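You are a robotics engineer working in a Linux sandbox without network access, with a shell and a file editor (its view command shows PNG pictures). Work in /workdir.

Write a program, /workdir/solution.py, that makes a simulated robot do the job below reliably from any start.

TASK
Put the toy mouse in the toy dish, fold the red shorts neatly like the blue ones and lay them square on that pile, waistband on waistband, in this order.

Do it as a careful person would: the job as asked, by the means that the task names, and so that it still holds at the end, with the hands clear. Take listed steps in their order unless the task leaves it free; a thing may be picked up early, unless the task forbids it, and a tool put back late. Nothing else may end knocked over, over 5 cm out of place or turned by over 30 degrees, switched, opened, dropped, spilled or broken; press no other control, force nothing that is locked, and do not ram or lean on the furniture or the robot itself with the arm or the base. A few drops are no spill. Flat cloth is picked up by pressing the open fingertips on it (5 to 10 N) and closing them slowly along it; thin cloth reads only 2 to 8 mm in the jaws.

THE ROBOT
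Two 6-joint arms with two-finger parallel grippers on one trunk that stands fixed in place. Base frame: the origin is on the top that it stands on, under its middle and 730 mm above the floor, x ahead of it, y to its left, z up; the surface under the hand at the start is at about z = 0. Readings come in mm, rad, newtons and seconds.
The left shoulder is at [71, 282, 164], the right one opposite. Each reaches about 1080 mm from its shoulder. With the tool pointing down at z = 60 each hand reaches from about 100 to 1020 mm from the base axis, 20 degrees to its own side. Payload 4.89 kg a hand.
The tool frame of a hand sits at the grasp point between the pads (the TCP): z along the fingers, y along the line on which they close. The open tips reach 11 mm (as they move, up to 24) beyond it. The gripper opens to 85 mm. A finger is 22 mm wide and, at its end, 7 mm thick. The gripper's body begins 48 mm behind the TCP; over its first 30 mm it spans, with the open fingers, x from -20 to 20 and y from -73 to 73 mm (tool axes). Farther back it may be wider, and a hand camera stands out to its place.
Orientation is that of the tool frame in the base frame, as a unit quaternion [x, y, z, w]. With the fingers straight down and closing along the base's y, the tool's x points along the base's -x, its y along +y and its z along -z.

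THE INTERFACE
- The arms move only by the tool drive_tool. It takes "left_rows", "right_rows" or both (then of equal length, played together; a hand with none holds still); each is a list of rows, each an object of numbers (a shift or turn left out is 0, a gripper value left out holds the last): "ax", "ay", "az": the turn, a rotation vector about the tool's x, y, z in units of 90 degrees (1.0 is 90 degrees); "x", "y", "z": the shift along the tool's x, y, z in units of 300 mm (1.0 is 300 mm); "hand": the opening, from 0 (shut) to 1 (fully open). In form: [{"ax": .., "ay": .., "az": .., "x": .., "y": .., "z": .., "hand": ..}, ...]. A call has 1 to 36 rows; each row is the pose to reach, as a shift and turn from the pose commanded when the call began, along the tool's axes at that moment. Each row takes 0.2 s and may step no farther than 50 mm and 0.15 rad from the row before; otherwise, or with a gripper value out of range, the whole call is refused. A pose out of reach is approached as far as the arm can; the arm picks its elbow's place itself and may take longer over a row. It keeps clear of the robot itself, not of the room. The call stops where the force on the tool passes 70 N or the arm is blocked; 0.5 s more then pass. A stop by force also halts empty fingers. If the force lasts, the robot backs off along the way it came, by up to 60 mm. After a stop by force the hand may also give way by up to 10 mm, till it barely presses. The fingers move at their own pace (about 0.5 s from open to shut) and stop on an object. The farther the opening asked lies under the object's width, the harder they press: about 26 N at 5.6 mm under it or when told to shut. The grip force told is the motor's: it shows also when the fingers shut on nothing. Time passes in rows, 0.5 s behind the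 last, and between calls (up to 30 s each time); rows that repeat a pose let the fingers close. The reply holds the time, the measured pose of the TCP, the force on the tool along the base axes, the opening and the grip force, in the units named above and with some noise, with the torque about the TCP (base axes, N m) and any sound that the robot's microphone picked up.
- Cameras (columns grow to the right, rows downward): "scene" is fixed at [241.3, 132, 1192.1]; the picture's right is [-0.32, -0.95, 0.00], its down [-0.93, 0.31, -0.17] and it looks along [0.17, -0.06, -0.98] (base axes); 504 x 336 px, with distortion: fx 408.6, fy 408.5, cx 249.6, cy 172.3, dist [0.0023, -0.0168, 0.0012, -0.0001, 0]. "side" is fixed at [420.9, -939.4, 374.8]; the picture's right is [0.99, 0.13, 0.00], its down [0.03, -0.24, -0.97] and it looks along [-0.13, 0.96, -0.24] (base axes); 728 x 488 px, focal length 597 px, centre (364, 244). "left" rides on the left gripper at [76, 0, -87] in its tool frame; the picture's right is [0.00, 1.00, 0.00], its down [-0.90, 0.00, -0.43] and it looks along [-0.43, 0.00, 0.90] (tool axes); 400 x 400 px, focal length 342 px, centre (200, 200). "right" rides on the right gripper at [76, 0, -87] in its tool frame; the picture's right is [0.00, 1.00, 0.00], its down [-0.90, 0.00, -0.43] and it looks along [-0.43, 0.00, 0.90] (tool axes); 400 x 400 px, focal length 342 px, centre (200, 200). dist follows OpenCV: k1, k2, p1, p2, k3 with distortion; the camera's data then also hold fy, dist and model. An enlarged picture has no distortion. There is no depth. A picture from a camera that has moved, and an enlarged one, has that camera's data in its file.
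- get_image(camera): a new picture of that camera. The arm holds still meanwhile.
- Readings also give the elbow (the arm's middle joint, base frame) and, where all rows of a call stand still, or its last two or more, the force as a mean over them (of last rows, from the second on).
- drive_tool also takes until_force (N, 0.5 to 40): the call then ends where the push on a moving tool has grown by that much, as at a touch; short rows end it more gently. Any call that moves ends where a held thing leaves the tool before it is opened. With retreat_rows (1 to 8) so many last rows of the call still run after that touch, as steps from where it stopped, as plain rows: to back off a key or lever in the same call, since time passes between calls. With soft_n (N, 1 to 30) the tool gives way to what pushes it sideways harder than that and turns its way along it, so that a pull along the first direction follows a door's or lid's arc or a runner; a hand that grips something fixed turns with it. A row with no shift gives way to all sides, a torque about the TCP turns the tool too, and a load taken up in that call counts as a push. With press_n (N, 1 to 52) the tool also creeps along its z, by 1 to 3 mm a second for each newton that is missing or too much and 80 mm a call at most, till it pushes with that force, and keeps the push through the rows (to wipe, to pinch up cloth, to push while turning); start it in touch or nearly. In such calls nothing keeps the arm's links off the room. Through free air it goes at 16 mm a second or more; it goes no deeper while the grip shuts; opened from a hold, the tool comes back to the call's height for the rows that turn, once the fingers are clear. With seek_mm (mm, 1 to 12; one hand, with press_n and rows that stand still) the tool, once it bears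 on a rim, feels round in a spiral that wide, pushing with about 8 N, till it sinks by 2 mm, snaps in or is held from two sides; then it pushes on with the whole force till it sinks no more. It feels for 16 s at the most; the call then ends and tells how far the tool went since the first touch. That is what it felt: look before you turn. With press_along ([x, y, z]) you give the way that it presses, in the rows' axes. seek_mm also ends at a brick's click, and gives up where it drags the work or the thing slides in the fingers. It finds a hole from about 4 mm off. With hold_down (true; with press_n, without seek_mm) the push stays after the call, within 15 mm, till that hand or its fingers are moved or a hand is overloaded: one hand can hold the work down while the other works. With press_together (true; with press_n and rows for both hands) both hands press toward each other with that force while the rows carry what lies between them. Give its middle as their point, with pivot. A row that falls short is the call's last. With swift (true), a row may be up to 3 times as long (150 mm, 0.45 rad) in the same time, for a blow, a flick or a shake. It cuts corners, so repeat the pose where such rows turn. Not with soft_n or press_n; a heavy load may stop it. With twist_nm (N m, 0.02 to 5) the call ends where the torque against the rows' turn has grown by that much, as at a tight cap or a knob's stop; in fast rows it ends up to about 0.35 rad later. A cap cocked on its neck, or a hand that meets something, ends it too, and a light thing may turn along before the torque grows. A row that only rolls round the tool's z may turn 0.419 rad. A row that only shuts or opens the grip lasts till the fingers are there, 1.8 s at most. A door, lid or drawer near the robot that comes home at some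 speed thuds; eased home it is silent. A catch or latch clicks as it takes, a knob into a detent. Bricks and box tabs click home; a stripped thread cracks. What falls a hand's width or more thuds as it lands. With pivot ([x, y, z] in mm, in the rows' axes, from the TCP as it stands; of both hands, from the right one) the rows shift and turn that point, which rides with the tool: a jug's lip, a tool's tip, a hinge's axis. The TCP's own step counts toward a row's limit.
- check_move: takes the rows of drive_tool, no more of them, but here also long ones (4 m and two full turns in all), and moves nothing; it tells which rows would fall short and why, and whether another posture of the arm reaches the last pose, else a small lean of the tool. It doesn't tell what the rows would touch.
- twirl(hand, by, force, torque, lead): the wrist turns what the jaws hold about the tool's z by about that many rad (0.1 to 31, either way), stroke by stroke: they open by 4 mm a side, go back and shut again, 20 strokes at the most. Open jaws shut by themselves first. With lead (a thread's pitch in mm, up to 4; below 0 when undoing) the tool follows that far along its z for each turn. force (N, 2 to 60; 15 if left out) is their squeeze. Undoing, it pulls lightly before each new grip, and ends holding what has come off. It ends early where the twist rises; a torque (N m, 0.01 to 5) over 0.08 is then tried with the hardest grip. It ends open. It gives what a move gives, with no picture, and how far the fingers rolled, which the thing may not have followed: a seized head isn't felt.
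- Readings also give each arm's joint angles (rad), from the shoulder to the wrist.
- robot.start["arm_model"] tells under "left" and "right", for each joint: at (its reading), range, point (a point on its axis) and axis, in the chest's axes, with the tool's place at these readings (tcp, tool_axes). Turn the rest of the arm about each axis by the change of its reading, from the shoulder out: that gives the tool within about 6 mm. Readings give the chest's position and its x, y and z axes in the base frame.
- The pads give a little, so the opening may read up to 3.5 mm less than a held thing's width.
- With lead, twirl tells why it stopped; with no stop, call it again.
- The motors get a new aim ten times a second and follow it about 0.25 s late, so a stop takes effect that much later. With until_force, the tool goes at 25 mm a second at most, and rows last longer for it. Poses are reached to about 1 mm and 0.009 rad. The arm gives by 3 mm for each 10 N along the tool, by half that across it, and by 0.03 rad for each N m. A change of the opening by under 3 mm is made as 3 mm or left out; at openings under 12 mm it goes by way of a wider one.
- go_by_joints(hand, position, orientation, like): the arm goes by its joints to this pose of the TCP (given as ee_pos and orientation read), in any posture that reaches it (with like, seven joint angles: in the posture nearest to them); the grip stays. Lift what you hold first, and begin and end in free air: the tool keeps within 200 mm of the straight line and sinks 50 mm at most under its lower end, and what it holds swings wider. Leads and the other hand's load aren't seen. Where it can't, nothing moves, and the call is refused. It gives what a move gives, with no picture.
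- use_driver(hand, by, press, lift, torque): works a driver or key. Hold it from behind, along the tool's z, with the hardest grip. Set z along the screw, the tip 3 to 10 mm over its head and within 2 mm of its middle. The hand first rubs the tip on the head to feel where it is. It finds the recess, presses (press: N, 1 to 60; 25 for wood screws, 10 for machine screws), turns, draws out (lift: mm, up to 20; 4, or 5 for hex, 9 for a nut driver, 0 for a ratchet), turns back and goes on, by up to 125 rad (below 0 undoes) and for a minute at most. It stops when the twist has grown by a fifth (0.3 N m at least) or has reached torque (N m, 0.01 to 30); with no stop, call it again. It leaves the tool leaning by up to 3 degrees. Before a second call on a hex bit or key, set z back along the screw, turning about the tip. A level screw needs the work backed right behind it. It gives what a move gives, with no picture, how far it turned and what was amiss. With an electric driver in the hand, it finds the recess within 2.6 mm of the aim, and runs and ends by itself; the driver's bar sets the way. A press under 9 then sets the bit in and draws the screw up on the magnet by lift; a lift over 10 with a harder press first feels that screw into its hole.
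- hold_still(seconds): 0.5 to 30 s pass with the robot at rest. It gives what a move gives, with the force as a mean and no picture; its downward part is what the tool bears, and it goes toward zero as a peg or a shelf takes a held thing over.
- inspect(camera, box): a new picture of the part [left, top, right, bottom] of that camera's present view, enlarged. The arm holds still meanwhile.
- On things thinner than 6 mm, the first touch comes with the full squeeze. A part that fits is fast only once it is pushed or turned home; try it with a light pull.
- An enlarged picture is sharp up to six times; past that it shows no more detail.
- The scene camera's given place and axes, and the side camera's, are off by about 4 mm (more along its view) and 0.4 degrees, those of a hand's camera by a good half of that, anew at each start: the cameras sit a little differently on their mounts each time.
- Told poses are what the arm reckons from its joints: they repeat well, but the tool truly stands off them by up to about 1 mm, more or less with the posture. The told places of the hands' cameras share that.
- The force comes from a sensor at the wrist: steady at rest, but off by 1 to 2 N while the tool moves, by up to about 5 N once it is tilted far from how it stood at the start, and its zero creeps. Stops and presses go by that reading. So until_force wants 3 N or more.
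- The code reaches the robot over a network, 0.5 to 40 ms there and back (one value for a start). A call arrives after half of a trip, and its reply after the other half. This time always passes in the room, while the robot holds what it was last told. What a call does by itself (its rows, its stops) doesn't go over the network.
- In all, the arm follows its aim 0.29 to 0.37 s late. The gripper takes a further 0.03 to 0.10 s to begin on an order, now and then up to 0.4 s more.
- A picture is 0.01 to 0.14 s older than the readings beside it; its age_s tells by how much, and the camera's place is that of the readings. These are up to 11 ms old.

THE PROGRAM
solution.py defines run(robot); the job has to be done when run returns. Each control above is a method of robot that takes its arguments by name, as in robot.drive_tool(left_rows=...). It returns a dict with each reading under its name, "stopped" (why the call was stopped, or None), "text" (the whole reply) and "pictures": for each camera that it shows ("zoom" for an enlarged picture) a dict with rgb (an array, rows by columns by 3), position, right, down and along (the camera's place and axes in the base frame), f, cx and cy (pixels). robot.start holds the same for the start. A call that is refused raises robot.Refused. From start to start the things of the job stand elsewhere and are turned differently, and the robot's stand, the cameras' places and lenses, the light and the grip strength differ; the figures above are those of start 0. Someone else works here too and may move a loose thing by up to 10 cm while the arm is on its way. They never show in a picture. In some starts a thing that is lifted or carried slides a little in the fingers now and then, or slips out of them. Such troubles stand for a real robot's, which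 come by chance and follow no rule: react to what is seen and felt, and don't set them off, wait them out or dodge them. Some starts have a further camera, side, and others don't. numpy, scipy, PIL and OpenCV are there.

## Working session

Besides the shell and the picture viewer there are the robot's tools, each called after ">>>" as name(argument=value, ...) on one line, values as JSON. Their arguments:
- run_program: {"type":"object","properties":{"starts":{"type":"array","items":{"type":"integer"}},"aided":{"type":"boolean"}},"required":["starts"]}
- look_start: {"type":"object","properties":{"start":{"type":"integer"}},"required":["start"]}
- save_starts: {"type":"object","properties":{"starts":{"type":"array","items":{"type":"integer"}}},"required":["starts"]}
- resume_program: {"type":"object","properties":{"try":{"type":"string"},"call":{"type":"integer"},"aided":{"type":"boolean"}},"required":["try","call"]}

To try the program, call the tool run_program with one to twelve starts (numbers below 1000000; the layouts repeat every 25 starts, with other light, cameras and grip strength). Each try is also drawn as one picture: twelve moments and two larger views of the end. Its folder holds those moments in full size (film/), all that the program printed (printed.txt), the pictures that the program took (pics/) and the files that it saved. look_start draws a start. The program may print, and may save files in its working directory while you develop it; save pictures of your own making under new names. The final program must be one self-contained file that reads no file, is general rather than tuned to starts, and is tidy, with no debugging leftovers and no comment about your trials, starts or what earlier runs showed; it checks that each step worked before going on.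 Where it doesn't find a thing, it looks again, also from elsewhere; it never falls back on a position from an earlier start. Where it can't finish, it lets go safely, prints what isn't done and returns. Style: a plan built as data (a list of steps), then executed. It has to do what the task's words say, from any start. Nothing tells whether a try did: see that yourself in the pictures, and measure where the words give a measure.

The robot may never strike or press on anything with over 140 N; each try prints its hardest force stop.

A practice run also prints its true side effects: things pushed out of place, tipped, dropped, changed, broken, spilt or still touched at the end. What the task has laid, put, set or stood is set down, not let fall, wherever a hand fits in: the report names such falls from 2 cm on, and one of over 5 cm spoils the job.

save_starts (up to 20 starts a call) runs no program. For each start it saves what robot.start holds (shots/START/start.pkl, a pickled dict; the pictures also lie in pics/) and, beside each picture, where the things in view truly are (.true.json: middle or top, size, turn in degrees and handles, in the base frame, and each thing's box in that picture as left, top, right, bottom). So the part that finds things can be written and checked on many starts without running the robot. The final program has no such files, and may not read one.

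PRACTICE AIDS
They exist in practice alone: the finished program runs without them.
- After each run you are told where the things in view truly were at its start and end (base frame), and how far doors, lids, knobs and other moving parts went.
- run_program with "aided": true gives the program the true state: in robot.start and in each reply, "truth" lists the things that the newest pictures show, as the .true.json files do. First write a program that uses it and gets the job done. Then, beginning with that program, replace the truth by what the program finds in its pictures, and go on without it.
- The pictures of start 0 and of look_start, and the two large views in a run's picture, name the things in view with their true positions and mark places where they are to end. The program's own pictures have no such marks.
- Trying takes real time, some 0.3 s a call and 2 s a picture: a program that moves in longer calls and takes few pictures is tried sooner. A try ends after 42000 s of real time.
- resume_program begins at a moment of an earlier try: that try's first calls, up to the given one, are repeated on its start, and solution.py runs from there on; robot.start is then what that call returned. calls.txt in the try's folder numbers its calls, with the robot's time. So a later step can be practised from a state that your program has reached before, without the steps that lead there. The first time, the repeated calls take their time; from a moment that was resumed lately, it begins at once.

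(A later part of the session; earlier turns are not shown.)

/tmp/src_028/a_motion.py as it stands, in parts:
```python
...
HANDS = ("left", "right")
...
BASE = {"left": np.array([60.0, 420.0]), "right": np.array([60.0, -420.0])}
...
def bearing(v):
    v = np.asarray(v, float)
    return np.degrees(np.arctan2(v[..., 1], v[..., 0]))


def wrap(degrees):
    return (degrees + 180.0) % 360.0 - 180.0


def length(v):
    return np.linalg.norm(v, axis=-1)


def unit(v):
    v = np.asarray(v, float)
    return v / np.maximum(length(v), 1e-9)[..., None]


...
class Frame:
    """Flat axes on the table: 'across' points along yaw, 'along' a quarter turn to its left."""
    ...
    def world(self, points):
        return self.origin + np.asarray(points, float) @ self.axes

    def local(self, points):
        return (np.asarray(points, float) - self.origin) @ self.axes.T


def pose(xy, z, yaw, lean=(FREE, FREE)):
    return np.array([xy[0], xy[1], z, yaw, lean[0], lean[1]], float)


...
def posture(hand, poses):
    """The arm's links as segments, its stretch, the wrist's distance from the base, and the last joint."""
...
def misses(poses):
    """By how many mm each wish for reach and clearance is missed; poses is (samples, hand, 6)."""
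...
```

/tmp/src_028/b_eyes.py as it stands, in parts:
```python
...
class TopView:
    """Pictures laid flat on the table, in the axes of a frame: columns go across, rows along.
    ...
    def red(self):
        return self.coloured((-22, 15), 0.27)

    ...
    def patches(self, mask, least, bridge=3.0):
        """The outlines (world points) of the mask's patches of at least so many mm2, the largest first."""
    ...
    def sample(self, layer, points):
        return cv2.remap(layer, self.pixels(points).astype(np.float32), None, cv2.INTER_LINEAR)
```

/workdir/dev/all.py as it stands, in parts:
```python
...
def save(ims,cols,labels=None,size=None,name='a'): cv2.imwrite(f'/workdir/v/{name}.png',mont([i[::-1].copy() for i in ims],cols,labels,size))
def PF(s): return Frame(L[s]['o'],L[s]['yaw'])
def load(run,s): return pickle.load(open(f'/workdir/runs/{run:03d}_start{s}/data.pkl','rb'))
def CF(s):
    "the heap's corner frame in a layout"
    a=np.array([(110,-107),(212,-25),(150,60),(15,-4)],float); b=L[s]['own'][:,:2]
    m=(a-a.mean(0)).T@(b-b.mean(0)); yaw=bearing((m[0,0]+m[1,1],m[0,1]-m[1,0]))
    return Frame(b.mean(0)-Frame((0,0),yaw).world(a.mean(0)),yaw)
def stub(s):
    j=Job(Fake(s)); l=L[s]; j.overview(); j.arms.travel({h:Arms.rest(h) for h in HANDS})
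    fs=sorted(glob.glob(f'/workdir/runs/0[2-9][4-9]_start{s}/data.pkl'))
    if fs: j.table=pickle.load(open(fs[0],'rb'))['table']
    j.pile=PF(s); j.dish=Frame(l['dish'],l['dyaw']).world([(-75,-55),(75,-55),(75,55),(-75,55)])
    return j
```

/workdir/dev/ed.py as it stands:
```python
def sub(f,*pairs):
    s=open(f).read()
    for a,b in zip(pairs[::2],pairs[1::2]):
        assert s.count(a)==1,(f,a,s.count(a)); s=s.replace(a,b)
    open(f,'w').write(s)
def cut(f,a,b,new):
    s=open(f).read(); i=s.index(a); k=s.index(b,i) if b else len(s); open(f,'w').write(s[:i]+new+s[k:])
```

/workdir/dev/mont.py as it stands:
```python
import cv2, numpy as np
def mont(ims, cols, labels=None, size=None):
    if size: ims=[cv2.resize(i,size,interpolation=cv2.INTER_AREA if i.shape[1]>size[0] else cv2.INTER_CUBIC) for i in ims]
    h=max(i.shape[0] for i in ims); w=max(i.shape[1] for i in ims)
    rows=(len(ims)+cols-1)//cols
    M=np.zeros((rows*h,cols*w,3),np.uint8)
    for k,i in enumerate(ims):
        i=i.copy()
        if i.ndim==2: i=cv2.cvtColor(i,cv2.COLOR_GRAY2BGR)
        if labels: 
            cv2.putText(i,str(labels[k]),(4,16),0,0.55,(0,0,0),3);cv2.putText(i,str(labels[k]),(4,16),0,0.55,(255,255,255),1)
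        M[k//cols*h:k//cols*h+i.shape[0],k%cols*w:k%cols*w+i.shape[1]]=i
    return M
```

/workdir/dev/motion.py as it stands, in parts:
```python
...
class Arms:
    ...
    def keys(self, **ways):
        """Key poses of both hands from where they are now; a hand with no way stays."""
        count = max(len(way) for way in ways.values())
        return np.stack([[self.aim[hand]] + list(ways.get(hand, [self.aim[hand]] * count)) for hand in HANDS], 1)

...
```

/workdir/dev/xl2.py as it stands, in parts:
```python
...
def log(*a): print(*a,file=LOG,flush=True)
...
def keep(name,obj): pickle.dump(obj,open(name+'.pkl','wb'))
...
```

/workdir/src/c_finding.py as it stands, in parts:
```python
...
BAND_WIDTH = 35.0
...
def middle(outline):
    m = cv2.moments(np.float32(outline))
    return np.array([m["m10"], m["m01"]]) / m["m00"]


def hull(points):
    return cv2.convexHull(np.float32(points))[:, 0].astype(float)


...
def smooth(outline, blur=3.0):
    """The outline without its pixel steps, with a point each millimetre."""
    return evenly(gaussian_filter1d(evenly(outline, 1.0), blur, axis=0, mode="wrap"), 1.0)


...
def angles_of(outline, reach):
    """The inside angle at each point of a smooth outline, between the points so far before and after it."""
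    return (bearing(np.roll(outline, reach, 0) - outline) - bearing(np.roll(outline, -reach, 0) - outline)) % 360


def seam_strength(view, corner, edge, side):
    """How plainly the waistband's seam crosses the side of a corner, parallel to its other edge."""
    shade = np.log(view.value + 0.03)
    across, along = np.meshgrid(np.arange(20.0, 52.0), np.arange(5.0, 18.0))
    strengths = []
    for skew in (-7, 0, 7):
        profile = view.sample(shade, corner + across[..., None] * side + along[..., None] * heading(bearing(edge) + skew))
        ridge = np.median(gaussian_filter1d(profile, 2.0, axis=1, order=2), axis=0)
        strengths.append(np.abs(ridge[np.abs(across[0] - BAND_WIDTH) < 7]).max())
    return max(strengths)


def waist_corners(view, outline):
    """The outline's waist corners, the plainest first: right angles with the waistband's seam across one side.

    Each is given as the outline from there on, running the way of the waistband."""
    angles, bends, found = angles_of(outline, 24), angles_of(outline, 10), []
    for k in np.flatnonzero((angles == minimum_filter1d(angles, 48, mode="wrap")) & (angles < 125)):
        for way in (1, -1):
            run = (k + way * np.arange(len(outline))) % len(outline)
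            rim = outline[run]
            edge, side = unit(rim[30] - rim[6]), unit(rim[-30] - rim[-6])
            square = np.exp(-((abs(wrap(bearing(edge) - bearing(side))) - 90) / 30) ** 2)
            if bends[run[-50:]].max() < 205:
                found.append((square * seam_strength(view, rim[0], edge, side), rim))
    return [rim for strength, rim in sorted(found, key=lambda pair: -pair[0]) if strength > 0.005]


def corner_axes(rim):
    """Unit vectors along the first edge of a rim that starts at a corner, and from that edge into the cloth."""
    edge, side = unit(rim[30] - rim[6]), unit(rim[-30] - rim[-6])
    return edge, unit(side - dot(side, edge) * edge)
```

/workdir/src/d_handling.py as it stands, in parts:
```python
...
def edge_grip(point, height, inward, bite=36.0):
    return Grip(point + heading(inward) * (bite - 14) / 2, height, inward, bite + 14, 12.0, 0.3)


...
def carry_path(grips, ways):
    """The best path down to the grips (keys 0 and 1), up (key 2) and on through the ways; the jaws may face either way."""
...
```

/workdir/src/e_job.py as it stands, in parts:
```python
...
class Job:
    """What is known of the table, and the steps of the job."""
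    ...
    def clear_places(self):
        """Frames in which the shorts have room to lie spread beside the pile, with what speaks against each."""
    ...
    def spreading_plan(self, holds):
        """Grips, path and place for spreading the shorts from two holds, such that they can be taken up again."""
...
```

View /workdir/v/a.png

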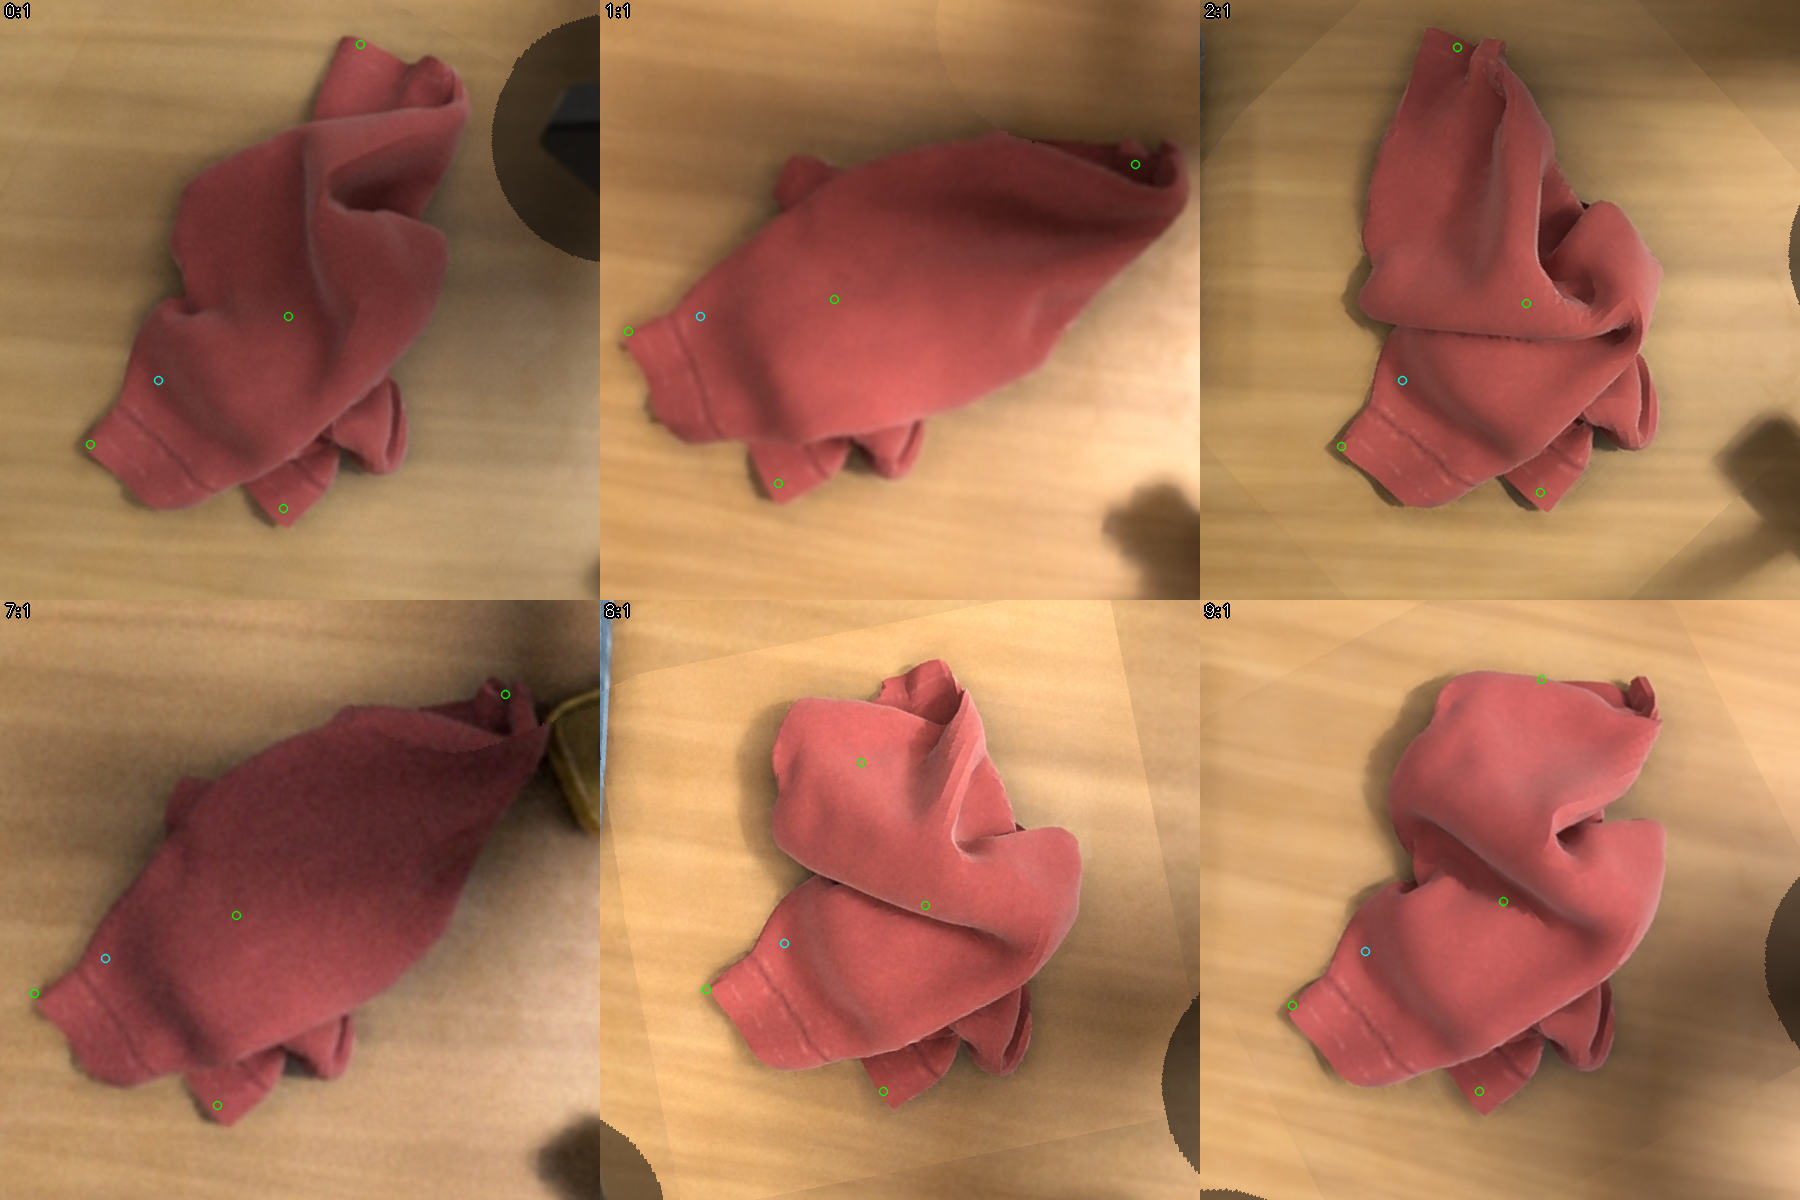

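```bash
cd /workdir && cat >> dev/all.py <<'E'
def views(run,s):
    d=load(run,s); j=Job.__new__(Job); j.pile=Frame(*d['pile']); j.dish=d['dish']; j.table=d['table']; groups=[]
    for p in d['pics']:
        if 'look_at_shorts' not in p['by']: continue
        if 'judge' not in p['by']: groups.append([p])
        elif p['f']>400: groups[-1].insert(0,p)
        else: groups[-1].append(p)
    return j,groups
def starts(run): return sorted(int(f.split('start')[1]) for f in glob.glob(f'/workdir/runs/{run:03d}_start*'))
def shorts_view(j,g):
    t=[p['truth'] for p in g if p['truth']]; t=t[0] if t else None
    v=TopView(g,Frame(j.pile.world((150,-150)),0),600,j.relief,3); o=v.patches(v.red(),0)[0]; c=middle(hull(o))
    v=TopView(g,Frame(c,0),length(o-c).max()+105,j.relief,1.0)
    return v,smooth(v.patches(v.red(),0)[0],2.0),t
E
cat > /tmp/p.py <<'E'
exec(open('/workdir/dev/all.py').read())
def scored(view,outline):
    angles, bends, found = angles_of(outline, 24), angles_of(outline, 10), []
    for k in np.flatnonzero((angles == minimum_filter1d(angles, 48, mode="wrap")) & (angles < 125)):
        for way in (1, -1):
            run = (k + way * np.arange(len(outline))) % len(outline)
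            rim = outline[run]
            edge, side = unit(rim[30] - rim[6]), unit(rim[-30] - rim[-6])
            square = np.exp(-((abs(wrap(bearing(edge) - bearing(side))) - 90) / 30) ** 2)
            if bends[run[-50:]].max() < 205:
                found.append((square * seam_strength(view, rim[0], edge, side), rim,way))
    return sorted(found,key=lambda f:-f[0])
for run,k in ((29,1),(28,1)):
  for s in starts(run):
    j,G=views(run,s)
    if k>=len(G): continue
    v,o,t=shorts_view(j,G[k]); C=np.array(t['own_corners'])[:,:2]
    print(run,s,G[k][0]['rgb'].shape[0],int(G[k][0]['f']),[(int(sc*1e4),w,'C%d'%np.argmin(length(C-r[0])) if length(C-r[0]).min()<35 else '-') for sc,r,w in scored(v,o)[:5]])
E
python3 /tmp/p.py
```

```text
29 0 400 610 [(129, 1, 'C2'), (124, -1, 'C3'), (29, -1, '-'), (14, -1, 'C2'), (9, -1, 'C1')]
29 1 400 341 [(126, 1, 'C1'), (105, -1, 'C3'), (84, 1, 'C2'), (15, -1, 'C2')]
29 2 400 610 [(163, -1, 'C3'), (158, 1, 'C2'), (28, -1, '-'), (12, -1, 'C1'), (6, -1, 'C2')]
29 7 400 341 [(107, -1, 'C3'), (89, 1, 'C2'), (18, -1, 'C2')]
29 8 400 701 [(210, 1, '-'), (185, -1, 'C3'), (150, 1, 'C2'), (134, -1, '-'), (17, -1, '-')]
29 9 400 645 [(166, -1, 'C3'), (152, 1, 'C2'), (37, -1, '-'), (34, 1, '-'), (10, -1, 'C2')]
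28 0 400 341 [(172, 1, 'C0'), (63, -1, 'C1'), (31, 1, '-'), (21, -1, 'C0'), (19, 1, '-')]
28 2 400 341 [(59, 1, 'C0'), (20, -1, 'C3'), (20, -1, 'C1'), (15, -1, 'C0'), (10, 1, 'C2')]
28 3 400 341 [(168, 1, 'C0'), (88, -1, '-'), (82, 1, 'C3'), (34, -1, 'C1'), (30, 1, 'C1')]
28 5 400 341 [(137, 1, 'C0'), (57, 1, 'C3'), (24, -1, 'C3'), (14, -1, 'C1'), (12, -1, 'C0')]
28 7 400 341 [(170, 1, 'C0'), (52, -1, '-'), (22, -1, '-'), (21, 1, '-'), (12, 1, 'C2')]
28 8 400 341 [(149, 1, '-'), (29, -1, 'C1'), (16, -1, '-'), (15, 1, '-'), (12, -1, '-')]
28 9 400 341 [(103, 1, 'C2'), (15, -1, '-'), (14, -1, '-'), (14, 1, '-'), (13, -1, 'C1')]
28 18 400 341 [(219, 1, 'C0'), (78, 1, 'C3'), (18, -1, 'C1'), (18, -1, 'C3'), (13, 1, 'C1')]
```

```bash
cd /workdir && cat > /tmp/p.py <<'E'
exec(open('/workdir/dev/all.py').read())
def cands(view,outline):
    angles, bends, found = angles_of(outline, 24), angles_of(outline, 10), []
    for k in np.flatnonzero((angles == minimum_filter1d(angles, 48, mode="wrap")) & (angles < 125)):
        for way in (1, -1):
            run = (k + way * np.arange(len(outline))) % len(outline)
            rim = outline[run]
            edge, side = unit(rim[30] - rim[6]), unit(rim[-30] - rim[-6])
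            square = np.exp(-((abs(wrap(bearing(edge) - bearing(side))) - 90) / 30) ** 2)
            if bends[run[-50:]].max() < 205:
                found.append((square * seam_strength(view, rim[0], edge, side), rim,way,edge,side))
    return sorted(found,key=lambda f:-f[0])
ims=[];lab=[];keep=[]
for run,ks in ((29,(0,1)),(28,(1,)),(27,(1,2))):
  for s in starts(run):
    j,G=views(run,s)
    for k in ks:
      if k>=len(G): continue
      v,o,t=shorts_view(j,G[k]); C=np.array(t['own_corners'])[:,:2]
      for sc,r,w,e,sd in cands(v,o):
        if sc<0.004: continue
        a,b=np.meshgrid(np.arange(-10,70.),np.arange(-10,60.))
        P=r[0]+a[...,None]*sd+b[...,None]*e
        im=v.sample(v.rgb,P); d=length(C-r[0])
        name='C%d'%np.argmin(d) if d.min()<35 else '-'
        keep.append((name,sc,v.sample(np.log(v.value+0.03),P)))
        ims.append(cv2.resize((im[...,::-1]*255).astype(np.uint8),(160,140),interpolation=cv2.INTER_CUBIC)); lab.append(f"{len(ims)-1} {name} {sc*1e4:.0f}")
pickle.dump(keep,open('/tmp/c.pkl','wb'))
save(ims,11,lab)
E
python3 /tmp/p.py
```

```text
(no output)
```

View /workdir/v/a.png

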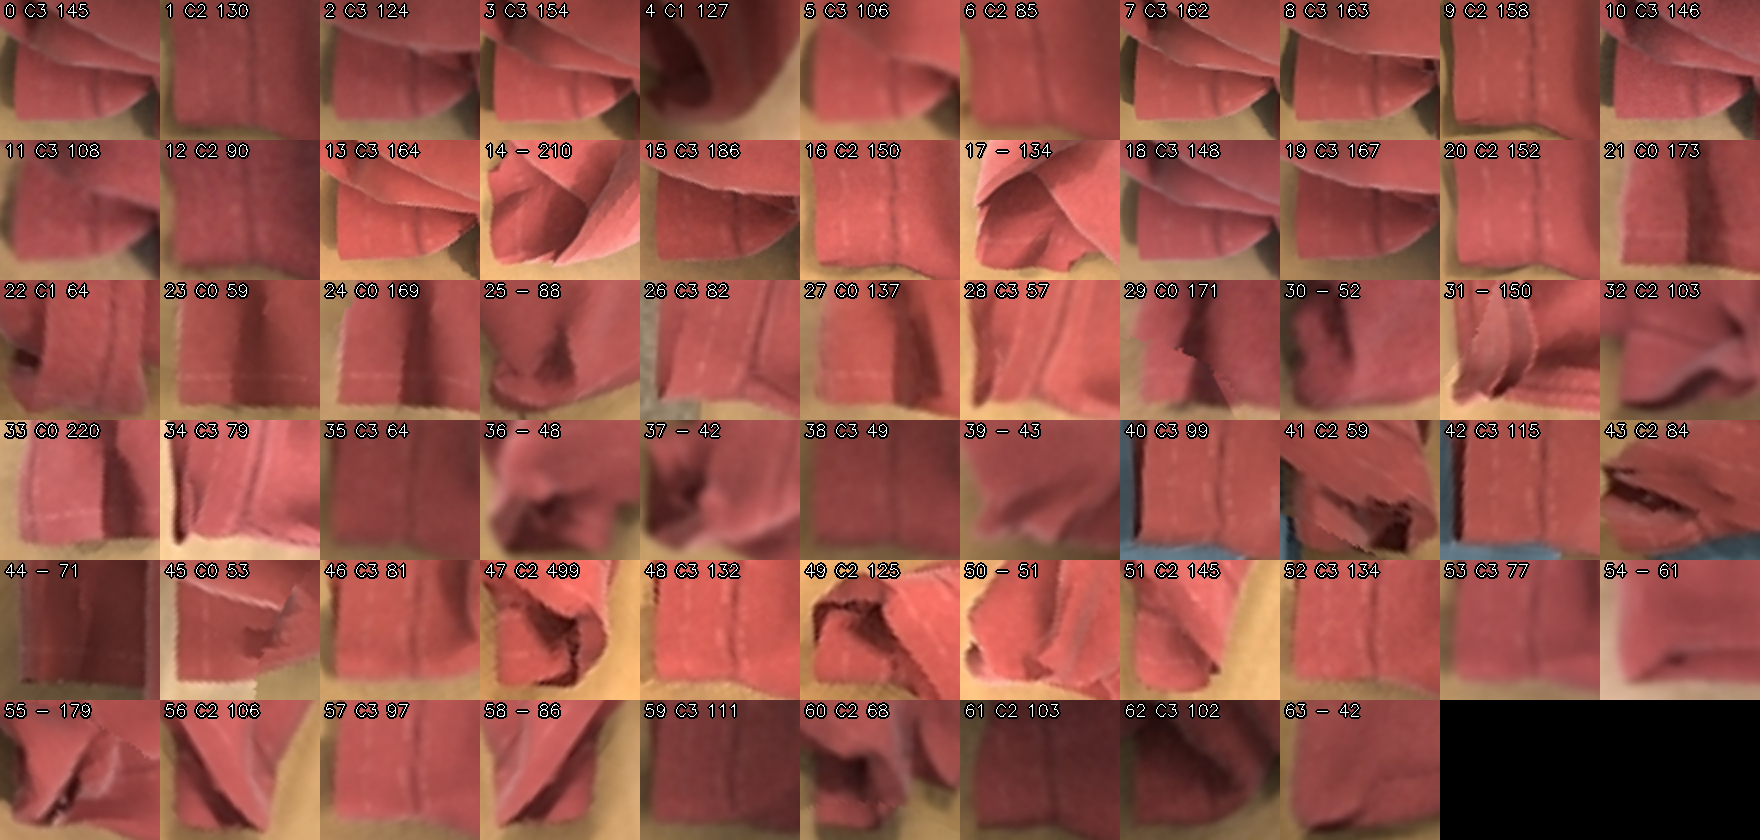

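```bash
cd /workdir && cat > /tmp/p.py <<'E'
import pickle,numpy as np
from scipy.ndimage import gaussian_filter1d
K=pickle.load(open('/tmp/c.pkl','rb'))
true=[0,1,2,3,5,6,7,8,9,10,11,12,13,15,16,18,19,20,26,28,34,35,38,40,42,46,48,52,53,57,59,61]
out=[]
for n,(name,sc,P) in enumerate(K):
    best=(-9,0,0)
    for skew in (-0.2,-0.1,0,0.1,0.2):
        rows=np.array([np.interp(np.arange(6,52)+skew*(b-11),np.arange(-10,70),P[b+10]) for b in range(5,19)])
        prof=np.median(rows,0)
        for k in range(22,38):
            valley=np.percentile(np.minimum(rows[:,k-5],rows[:,k+5])-rows[:,k],30)
            band=rows[:,:k-5]; u=np.abs(band-np.median(band)).mean()+0.5*abs(prof[k-7]-prof[k+7])
            s=valley/(u+0.03)
            if s>best[0]: best=(s,valley,u)
    out.append((round(best[0],2),n,n in true))
print(' '.join(f"{n}{'T' if t else 'f'}:{s}" for s,n,t in sorted(out,reverse=True)))
E
python3 /tmp/p.py
```

```text
47f:3.23 13T:2.89 20T:2.48 16T:2.31 9T:2.14 52T:2.11 42T:1.94 1T:1.93 7T:1.91 19T:1.78 10T:1.75 8T:1.73 57T:1.7 48T:1.68 6T:1.63 18T:1.61 29f:1.58 3T:1.51 0T:1.51 15T:1.32 40T:1.29 12T:1.29 35T:1.25 11T:1.14 61T:1.1 2T:1.1 46T:0.97 5T:0.96 38T:0.93 53T:0.78 17f:0.72 22f:0.67 59T:0.63 34T:0.63 44f:0.54 63f:0.45 28T:0.4 21f:0.38 25f:0.33 24f:0.32 23f:0.25 54f:0.22 62f:0.19 58f:0.14 49f:0.12 14f:0.09 51f:0.08 37f:0.07 32f:0.03 56f:0.02 26T:0.01 30f:-0.01 31f:-0.02 4f:-0.04 60f:-0.07 43f:-0.09 45f:-0.1 50f:-0.11 41f:-0.16 55f:-0.18 33f:-0.18 27f:-0.22 36f:-0.39 39f:-0.42
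```

```bash
cd /workdir && python3 - <<'E'
exec(open('/workdir/dev/ed.py').read())
cut('/workdir/src/c_finding.py','def seam_strength','def corner_axes','''def seam_strength(view, corner, edge, side):
    """How plainly the waistband's seam shows beside a corner: as a thin dark line in even cloth, parallel to the edge."""
    shade, strength = np.log(view.value + 0.03), 0.0
    across, along = np.meshgrid(np.arange(6.0, 52.0), np.arange(5.0, 19.0))
    for skew in (-0.2, -0.1, 0.0, 0.1, 0.2):
        rows = view.sample(shade, corner + (across + skew * (along - 11))[..., None] * side + along[..., None] * edge)
        profile = np.median(rows, 0)
        for k in np.flatnonzero(np.abs(across[0] - BAND_WIDTH) < 8.5):
            depth = np.percentile(np.minimum(rows[:, k - 5], rows[:, k + 5]) - rows[:, k], 30)
            uneven = np.abs(rows[:, :k - 5] - np.median(rows[:, :k - 5])).mean() + abs(profile[k - 7] - profile[k + 7]) / 2
            strength = max(strength, min(depth, 0.28 - depth) / (uneven + 0.03))
    return strength


def waist_corners(view, outline):
    """The outline's waist corners, the plainest first: right angles with the waistband's seam across one side.

    Each is given as the outline from there on, running the way of the waistband."""
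    angles, bends, found = angles_of(outline, 24), angles_of(outline, 10), []
    for k in np.flatnonzero((angles == minimum_filter1d(angles, 48, mode="wrap")) & (angles < 125)):
        for way in (1, -1):
            run = (k + way * np.arange(len(outline))) % len(outline)
            rim = outline[run]
            edge, side = unit(rim[30] - rim[6]), unit(rim[-30] - rim[-6])
            square = np.exp(-((abs(wrap(bearing(edge) - bearing(side))) - 90) / 40) ** 2)
            if bends[run[-40:]].max() < 210:
                found.append((square * seam_strength(view, rim[0], edge, side), rim))
    corners = []
    for strength, rim in sorted(found, key=lambda pair: -pair[0]):
        if strength > 0.6 and all(120 < length(rim[0] - other[0]) < 420 for other in corners):
            corners.append(rim)
    return corners[:2]


''')
E
cat > /tmp/p.py <<'E'
exec(open('/workdir/dev/all.py').read())
for run,ks in ((29,(0,1)),(28,(0,1)),(27,(0,1,2))):
  for k in ks:
    out=[]
    for s in starts(run):
      j,G=views(run,s)
      if k>=len(G): continue
      v,o,t=shorts_view(j,G[k]); C=np.array(t['own_corners'])[:,:2]
      out.append(f"{s}:"+','.join('C%d'%np.argmin(length(C-r[0])) if length(C-r[0]).min()<35 else '-' for r in waist_corners(v,o)))
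    print(run,k,*out)
for s in (12,15,20):
    j=stub(s); F=CF(s)
    holds=[edge_grip(F.world((148,47)),0,F.yaw+180,22),edge_grip(F.world((0,-14)),0,F.yaw,22)]
    grips,path,fr=j.spreading_plan(holds)
    m=misses(path.poses); print(s,path.miss,'frame',j.pile.local(fr.origin),wrap(fr.yaw-j.pile.yaw),m.max(0).round(),'key',np.searchsorted(path.marks,m.max(1).argmax()),[np.unwrap(posture(h,path.poses[:,i])[3],period=360)[path.marks].round() for i,h in enumerate(HANDS)])
    print([(round(c),j.pile.local(f.origin).round().tolist(),round(wrap(f.yaw-j.pile.yaw))) for c,f in j.clear_places()[:14]])
E
python3 /tmp/p.py
```

```text
29 0 0:C3 1:C3 2:C3 7:C3 8:C3 9:C3
29 1 0:C2,C3 1:C2,C3 2:C2,C3 7:C2,C3 8:C2,C3 9:C2,C3
28 0 0:C3 1:C3 2:C3 3:C3 5:C3 7:C3 8:C3 9:C3 18:C3
28 1 0: 2:C2 3: 5: 7:C0 8: 9: 18:
27 0 0:C3 1:C3 2:C3 5:C3 8:C3 9:C3 12:C3 15:C3
27 1 0:C3 2:C3 5:C3 8:C3,C2 9:C3 12:C3 15:
27 2 0:C3,- 2:C3 8:C3 9:C3 12:C2
12 26.76639312007805 frame [ 120. -500.] 20.0 [ 0.  3.  0.  0.  0.  0. 23.  0.  0. 27.  0.  0.  7.  0.] key 9 [array([  86.,   85.,   85.,   61.,   58.,   54.,   59.,   59.,   24.,  -67., -103., -101.,  -80.,    1.,    0.]), array([131., 133., 131., 109., 110., 112., 115., 112., 129., 142., 136., 136., 136.,  79.,  66.])]
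[(1769, [120.0, -500.0], 20), (1830, [120.0, -500.0], 10), (1835, [120.0, -500.0], 30), (1864, [120.0, -480.0], 40), (1923, [120.0, -500.0], 0), (1985, [120.0, -360.0], 40), (2004, [120.0, -420.0], 30), (2032, [160.0, -500.0], 20), (2034, [120.0, -500.0], -10), (2034, [180.0, -500.0], 40), (2101, [160.0, -460.0], 40), (2112, [160.0, -480.0], 10), (2112, [140.0, -360.0], 30), (2130, [120.0, -500.0], -30)]
15 19.889857517934914 frame [ 120. -400.] 20.0 [ 0.  0.  0.  0.  0.  0.  0.  0.  0. 20.  0.  0.  0.  1.] key 13 [array([  77.,   76.,   76.,   51.,   47.,   47.,   54.,   29.,  -27.,  -84., -106., -104.,  -86.,   -1.,   -1.]), array([134., 137., 135., 113., 114., 110., 109., 131., 127., 138., 133., 133., 131.,  76.,  63.])]
[(1654, [120.0, -380.0], 40), (1691, [120.0, -380.0], 30), (1706, [120.0, -400.0], 20), (1749, [120.0, -420.0], 10), (1788, [120.0, -280.0], 40), (1797, [140.0, -360.0], 30), (1814, [120.0, -440.0], 0), (1821, [160.0, -420.0], 40), (1834, [120.0, -320.0], 20), (1856, [140.0, -400.0], 10), (1867, [120.0, -260.0], 30), (1870, [120.0, -480.0], -10), (1876, [120.0, -420.0], 40), (1896, [120.0, -500.0], -20)]
20 33.38137287340244 frame [ 120. -400.] 40.0 [ 0. 11. 27.  0.  0.  0. 20.  0.  0. 33.  0.  0. 16.  0.] key 13 [array([ 104.,  101.,  103.,   78.,   75.,   72.,   71.,   28.,  -18., -113., -134., -133., -118.,    0.,   13.]), array([148., 148., 148., 126., 124., 121., 122., 125., 116., 128., 118., 118., 111.,  65.,  57.])]
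[(1444, [120.0, -400.0], 40), (1509, [120.0, -420.0], 30), (1589, [140.0, -440.0], 40), (1661, [160.0, -460.0], 20), (1664, [160.0, -440.0], 30), (1718, [140.0, -340.0], 40), (1757, [120.0, -440.0], 20), (1761, [180.0, -500.0], 10), (1771, [140.0, -380.0], 30), (1781, [180.0, -460.0], 40), (1821, [120.0, -500.0], 30), (1829, [140.0, -420.0], 20), (1878, [200.0, -400.0], 40), (1891, [200.0, -420.0], 30)]
```

```bash
cd /workdir && for r in 019 020 021 022; do echo "== $r"; awk '/^def (run|body)/{n=NR} {a[NR]=$0} END{for(i=n;i<=NR;i++)print a[i]}' runs/${r}_start4/solution.py | cut -c1-220; grep -i "red\|own" runs/${r}_start4/printed.txt | tail -3 | cut -c1-200; done; ls runs/019_start4/*.png runs/021_start4/*.png runs/021_start4/pics
```

```text
== 019
def run(robot):
    a=Arms(robot); F=P4
    a.move(step=80,left=[pose((240,-40),250,90)],right=[pose((620,-100),250,90)])
    pinch(a,dict(left=top((217,-58),90,85),right=top((620,-70),90,40)))
    def both(c,ang,z,half=217,dz=0):
        u=heading(ang); return pose(c-u*half,z+dz,ang+90),pose(c+u*half,z,ang+90)
    def go(*pts,**k):
        l,r=zip(*[both(*p) for p in pts]); a.move(left=l,right=r,**k)
    go((A(418,-64),-1.7,150,201),(A(420,-40),-1.7,370,208),(A(420,-30),-1.7,380,217)); say(a,'up'); red(a)
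    H=F(67,157); N=F(24,-270); c=(H+N)/2; ang=bearing(N-H); u=heading(ang+90)
    go((A(470,60),ang/2,390),(c+310*u,ang,380)); say(a,'turned'); red(a); pic(a,'side')
    go((c+280*u,ang,300,217,10),(c+60*u,ang,95,215,20),(c,ang,40,213,30)); say(a,'laid'); red(a)
    a.grip(dict(left=30)); a.move(left=[free(up(a.aim['left'],90))]); say(a,'left off'); pic(a,'side')
    a.grip(dict(right=30)); away(a)
    zoom(a,'scene',F(150,0),300); red(a); pic(a,'side')
   red: own [[392, 142, 103], [421, 140, 119], [367, -313, 185], [311, -307, 183]] neck [329, -317, 371] corners [[367, 144, 133], [310, -307, 193], [370, -313, 194], [427, 139, 132]] top 375.0 open 0
   red: own [[323, 154, 36], [302, 155, 47], [188, -292, 30], [176, -295, 1]] neck [21, -282, 32] corners [[72, 174, 40], [20, -291, 18], [193, -299, 7], [323, 154, 36]] top 65.0 open 0.48
   red: own [[323, 154, 36], [302, 155, 47], [189, -292, 30], [176, -295, 1]] neck [3, -282, 25] corners [[54, 169, 54], [3, -282, 25], [193, -299, 7], [323, 154, 36]] top 55.0 open 0.49
== 020
def run(robot):
    a=Arms(robot); F=P4; v=variant(robot); print('variant',v)
    PATH=[(0.1,110),(0.36,200),(0.56,160),(0.72,100),(0.9,95),(1,85)]
    def way(p0,r1,w1,turn):
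        r0,w0=F.inv(p0)[:2]
        return [pose(F(r0+(r1-r0)*s,w0+(w1-w0)*s),z,p0[3]+turn*min(1,s/0.72)) for s,z in PATH]
    if v==0:
        g=edge(F(190,-274),162,36)
        a.move(step=80,left=[a.yaw_near('left',pose(g[0],200,g[2]))])
        pinch(a,dict(left=g)); red(a)
        W=way(a.aim['left'],178,262,-140)
        W=way(a.aim['left'],178,262,-140)
        p,m,w,c=settle_leans(a.keys(left=W)); print('worst',w)
        if w>15: W=way(a.aim['left'],178,262,-100)
        a.move(left=W[:2],step=35); pic(a,'side'); a.move(left=W[2:4],step=35); pic(a,'side'); a.move(left=W[4:],step=35); say(a,'over')
        a.grip(dict(left=30))
    else:
        gl=edge(F(3,-264),22,36); gr=edge(F(190,-274),162,36)
        a.move(step=80,left=[a.yaw_near('left',pose(F(0,-200),200,22))],right=[a.yaw_near('right',pose(F(230,-300),200,162))])
        pinch(a,dict(left=gl,right=gr)); red(a)
        L=way(a.aim['left'],20,262,140); R=way(a.aim['right'],180,262,-140)
        a.move(left=L[:2],right=R[:2],step=35); say(a,'mid'); pic(a,'side'); a.move(left=L[2:4],right=R[2:4],step=35); say(a,'limit'); pic(a,'side')
        a.grip(dict(right=30)); a.move(right=[free(a.aim['right']+A(40,-60,90,0,0,0))])
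        a.move(left=L[4:],step=35); say(a,'over')
        a.grip(dict(left=30))
    away(a)
    zoom(a,'scene',F(150,100),220); red(a); pic(a,'side')
   red: own [[322, 154, 37], [302, 154, 47], [167, -289, 59], [164, -286, 22]] neck [24, -274, 52] corners [[53, 168, 54], [28, -285, 43], [163, -303, 29], [322, 154, 37]] top 59.0 open 0.47
== 021
def run(robot):
    a=Arms(robot); F=P4; say(a,'start'); pic(a,'side')
    a.move(right=[a.aim['right']+A(-6,0,0,0,0,0)])
    a.grip(dict(right=30)); a.move(right=[free(a.aim['right']+A(30,-40,90,0,0,0))]); say(a,'right off'); red(a); pic(a,'side')
    y=a.aim['left'][3]
    a.move(left=[pose(F(20,210),95,y),pose(F(20,262),85,y)],step=35); say(a,'over'); red(a); pic(a,'side')
    a.grip(dict(left=30))
    away(a)
    zoom(a,'scene',F(150,100),220); red(a); pic(a,'side')
   red: own [[322, 154, 37], [302, 154, 47], [175, 188, 34], [162, 168, 54]] neck [28, 127, 106] corners [[322, 154, 37], [29, 153, 96], [20, -39, 14], [295, -52, 21]] top 106.0 open 0.28
   red: own [[323, 154, 36], [305, 155, 47], [152, 330, 1], [145, 319, 27]] neck [23, 274, 92] corners [[157, 329, 21], [24, 307, 78], [28, 31, 44], [322, 31, 49]] top 93.0 open 0.32
   red: own [[323, 154, 36], [305, 154, 47], [156, 331, 1], [149, 319, 23]] neck [-19, 313, 23] corners [[162, 329, 17], [-19, 313, 23], [29, 31, 44], [322, 31, 47]] top 66.0 open 0.33
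== 022
def run(robot):
    a=Arms(robot); F=P4; v=variant(robot); print('variant',v)
    PATH=[(0.1,110),(0.36,200),(0.56,170),(0.75,120),(1,85)]
    def way(p0,r1,w1,turn):
        r0,w0=F.inv(p0)[:2]
        return [pose(F(r0+(r1-r0)*s,w0+(w1-w0)*s),z,p0[3]+turn*min(1,s/0.75)) for s,z in PATH]
    g,r1,turn=(edge(F(190,-274),162,36),170,-140) if v==1 else (edge(F(3,-264),22,36),35,140)
    a.move(step=80,left=[a.yaw_near('left',pose(g[0],200,g[2]))])
    pinch(a,dict(left=g)); red(a)
    W=way(a.aim['left'],r1,220,turn)
    a.move(left=W[:2],step=35); pic(a,'side'); a.move(left=W[2:4],step=35); pic(a,'side'); a.move(left=W[4:],step=35); say(a,'over'); red(a); pic(a,'side')
    a.grip(dict(left=30)); a.move(step=80,left=[free(up(a.aim['left'],120))])
    look(a,'left',F(160,130),-15); red(a); pic(a,'side')
   red: own [[323, 154, 36], [302, 155, 47], [166, -286, 59], [173, -288, 25]] neck [9, -284, 25] corners [[54, 169, 55], [9, -284, 25], [171, -298, 26], [323, 154, 36]] top 59.0 open 0.47
   red: own [[324, 154, 35], [304, 156, 46], [166, 238, 95], [151, 239, 64]] neck [44, 152, 35] corners [[324, 154, 35], [55, 182, 52], [30, -21, 48], [314, -10, 42]] top 95.0 open 0.26
    look(a,'left',F(160,130),-15); red(a); pic(a,'side')
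runs/019_start4/film.png
runs/021_start4/film.png

runs/021_start4/pics:
078_side.json
078_side.png
083_side.json
083_side.png
085_side.json
085_side.png
089_scene.json
089_scene.png
090_zoom.json
090_zoom.png
091_side.json
091_side.png
```

View /workdir/runs/021_start4/film.png

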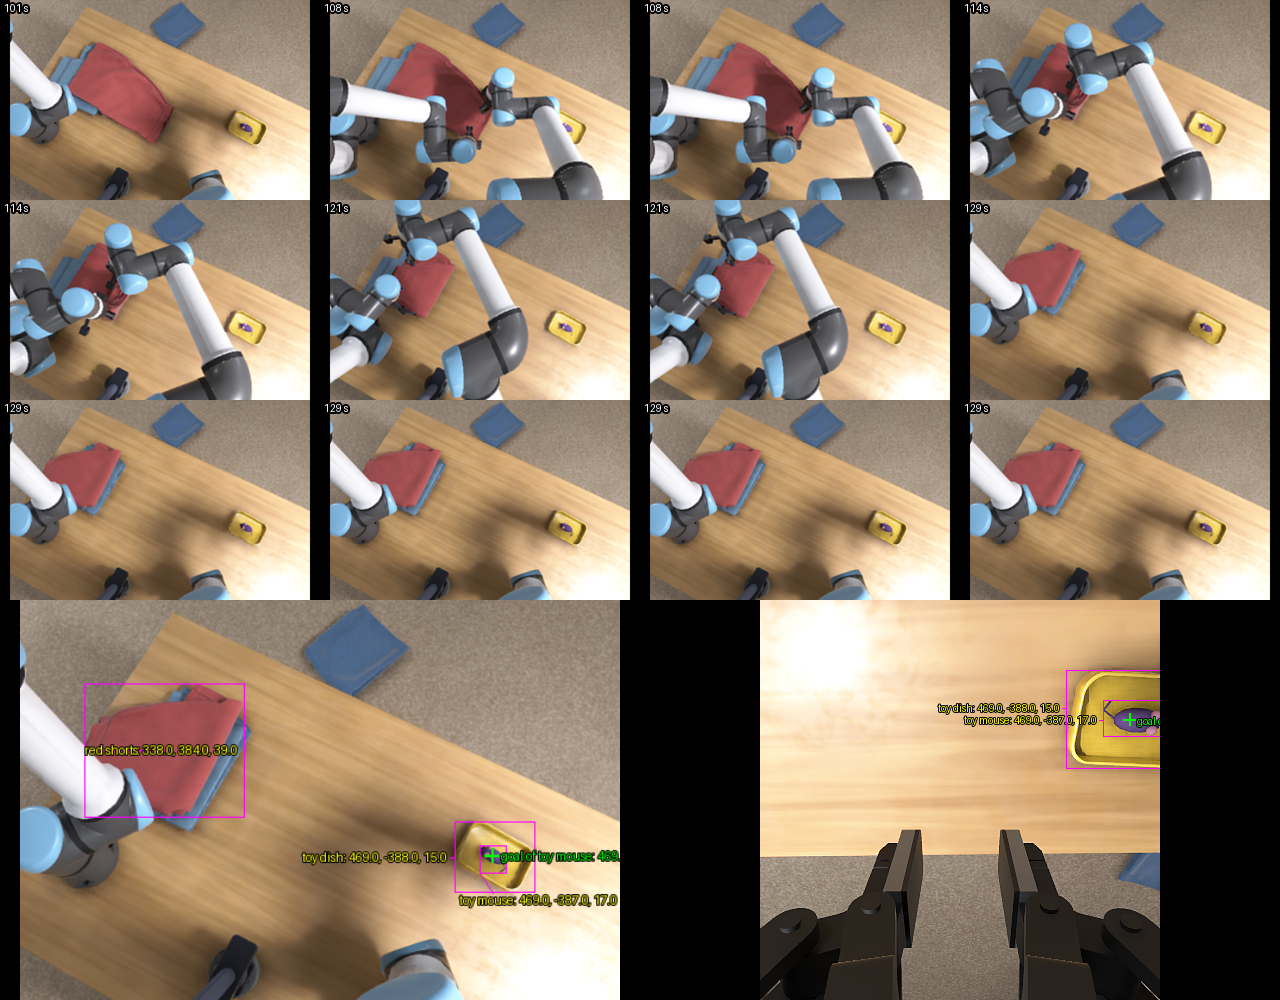

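```bash
cd /workdir && sed -i "s#fs=sorted(glob.glob(f'/workdir/runs/0\[2-9\]\[4-9\]_start{s}/data.pkl'))#fs=[f for f in sorted(glob.glob(f'/workdir/runs/*_start{s}/data.pkl'))[::-1] if int(f.split('/')[3][:3])>=24]#" dev/all.py && cat > /tmp/t.py <<'E'
exec(open('/workdir/dev/all.py').read())
COURSE=[(0.1,90),(0.36,180),(0.56,150),(0.72,100),(0.86,80),(1,62)]
def plan(P,hands,upto):
    grips={hands[0]:edge_grip(P.world((5,-255)),0,P.yaw+10,30),hands[1]:edge_grip(P.world((190,-262)),0,P.yaw+170,30)}
    ways={}
    for h,r1,turn in zip(hands,(25,175),(140,-140)):
        r0,w0=P.local(grips[h].spot)
        ways[h]=[pose(P.world((r0+(r1-r0)*s,w0+(240-w0)*s)),z,grips[h].yaw+turn*min(1,s/0.8)) for s,z in COURSE[:upto]]
    return carry_path(grips,ways)
for s in range(25):
    P=PF(s); out=[s,'yaw %.0f'%P.yaw,'BR',P.local(BASE['right']).round(),'BL',P.local(BASE['left']).round()]
    for hands in (HANDS,HANDS[::-1]):
        out.append('| neck '+hands[0][0])
        for upto in (6,5,4,3):
            p=plan(P,hands,upto); out.append('%d:%.0f'%(upto,p.miss))
            if p.miss<10: out.append(length(p.keys[[1,-1],:,4:]).round().astype(int).ravel()); break
    print(*out)
E
time python3 /tmp/t.py
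```

```text
0 yaw -42 BR [ 137. -912.] BL [-425. -288.] | neck l 6:69 5:3 [10 10  3 54] | neck r 6:74 5:7 [16 13 16 56]
1 yaw -37 BR [ 118. -903.] BL [-387. -232.] | neck l 6:60 5:3 [10 10  3 49] | neck r 6:63 5:3 [15 13 12 51]
2 yaw -43 BR [ 259. -804.] BL [-314. -190.] | neck l 6:2 [10 10  3 38] | neck r 6:91 5:2 [17 16 17 27]
3 yaw -47 BR [ 351. -950.] BL [-264. -377.] | neck l 6:119 5:47 4:2 [11 10  1 45] | neck r 6:150 5:82 4:15 3:3 [19 21  7 39]
4 yaw 2 BR [-167. -642.] BL [-138.  197.] | neck l 6:2 [10 10 25 40] | neck r 6:2 [10 10 35 38]
5 yaw 9 BR [-278. -788.] BL [-147.   42.] | neck l 6:48 5:2 [10 10 17 50] | neck r 6:22 5:7 [10 10 50 49]
6 yaw -50 BR [ 276. -842.] BL [-367. -302.] | neck l 6:7 [10 10  2 55] | neck r 6:45 5:48 4:2 [18 18 19 29]
7 yaw -41 BR [ 129. -876.] BL [-422. -242.] | neck l 6:34 5:1 [10 10  3 38] | neck r 6:38 5:2 [15 13 13 41]
8 yaw 9 BR [-423. -554.] BL [-292.  276.] | neck l 6:1 [10 10 12 24] | neck r 6:1 [10 10 21 11]
9 yaw 12 BR [-331. -613.] BL [-157.  209.] | neck l 6:2 [10 10 21 43] | neck r 6:2 [11 11 26 39]
10 yaw -8 BR [-182. -716.] BL [-299.  116.] | neck l 6:1 [10 10  8 30] | neck r 6:0 [11 10 16 19]
11 yaw -43 BR [ 223. -937.] BL [-350. -323.] | neck l 6:94 5:22 4:1 [10 10  2 36] | neck r 6:110 5:93 4:90 3:2 [17 17 18 29]
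12 yaw -45 BR [ 288. -939.] BL [-306. -345.] | neck l 6:101 5:29 4:1 [10 10  2 38] | neck r 6:124 5:56 4:3 [18 19 13 52]
13 yaw -49 BR [ 311. -851.] BL [-323. -299.] | neck l 6:16 5:1 [10 10  2 33] | neck r 6:102 5:90 4:81 3:3 [19 19 22 26]
14 yaw -54 BR [ 433. -817.] BL [-247. -323.] | neck l 6:7 [17 10  0 55] | neck r 6:93 5:98 4:91 3:84
15 yaw -42 BR [ 273. -857.] BL [-289. -233.] | neck l 6:18 5:3 [ 7 10  2 33] | neck r 6:43 5:2 [17 17 11 43]
16 yaw -37 BR [ 191. -798.] BL [-314. -127.] | neck l 6:1 [10 10  3 35] | neck r 6:90 5:2 [15 13 20 25]
17 yaw -38 BR [ 195. -973.] BL [-322. -311.] | neck l 6:129 5:57 4:2 [10 10  2 49] | neck r 6:141 5:71 4:5 [17 16 16 58]
18 yaw 13 BR [-330. -550.] BL [-141.  269.] | neck l 6:3 [10 10 20 33] | neck r 6:1 [10 10 22 33]
19 yaw 6 BR [-416. -604.] BL [-329.  231.] | neck l 6:2 [10 10 10 35] | neck r 6:1 [10 10 16 14]
20 yaw -48 BR [ 409. -934.] BL [-215. -372.] | neck l 6:113 5:42 4:4 [17 10  0 43] | neck r 6:155 5:85 4:87 3:88
21 yaw 3 BR [ -315. -1212.] BL [-271. -373.] | neck l 6:450 5:382 4:315 3:239 | neck r 6:410 5:341 4:271 3:192
22 yaw 3 BR [-291. -583.] BL [-247.  255.] | neck l 6:1 [10 10 10 15] | neck r 6:1 [10 10 26 12]
23 yaw 15 BR [-500. -500.] BL [-283.  311.] | neck l 6:1 [10 10 12 26] | neck r 6:4 [11 11 20  7]
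24 yaw 5 BR [-331. -581.] BL [-258.  256.] | neck l 6:1 [10 10 11 18] | neck r 6:0 [10 10 21 15]
real	0m26.165s
user	0m51.504s
sys	0m0.060s
```

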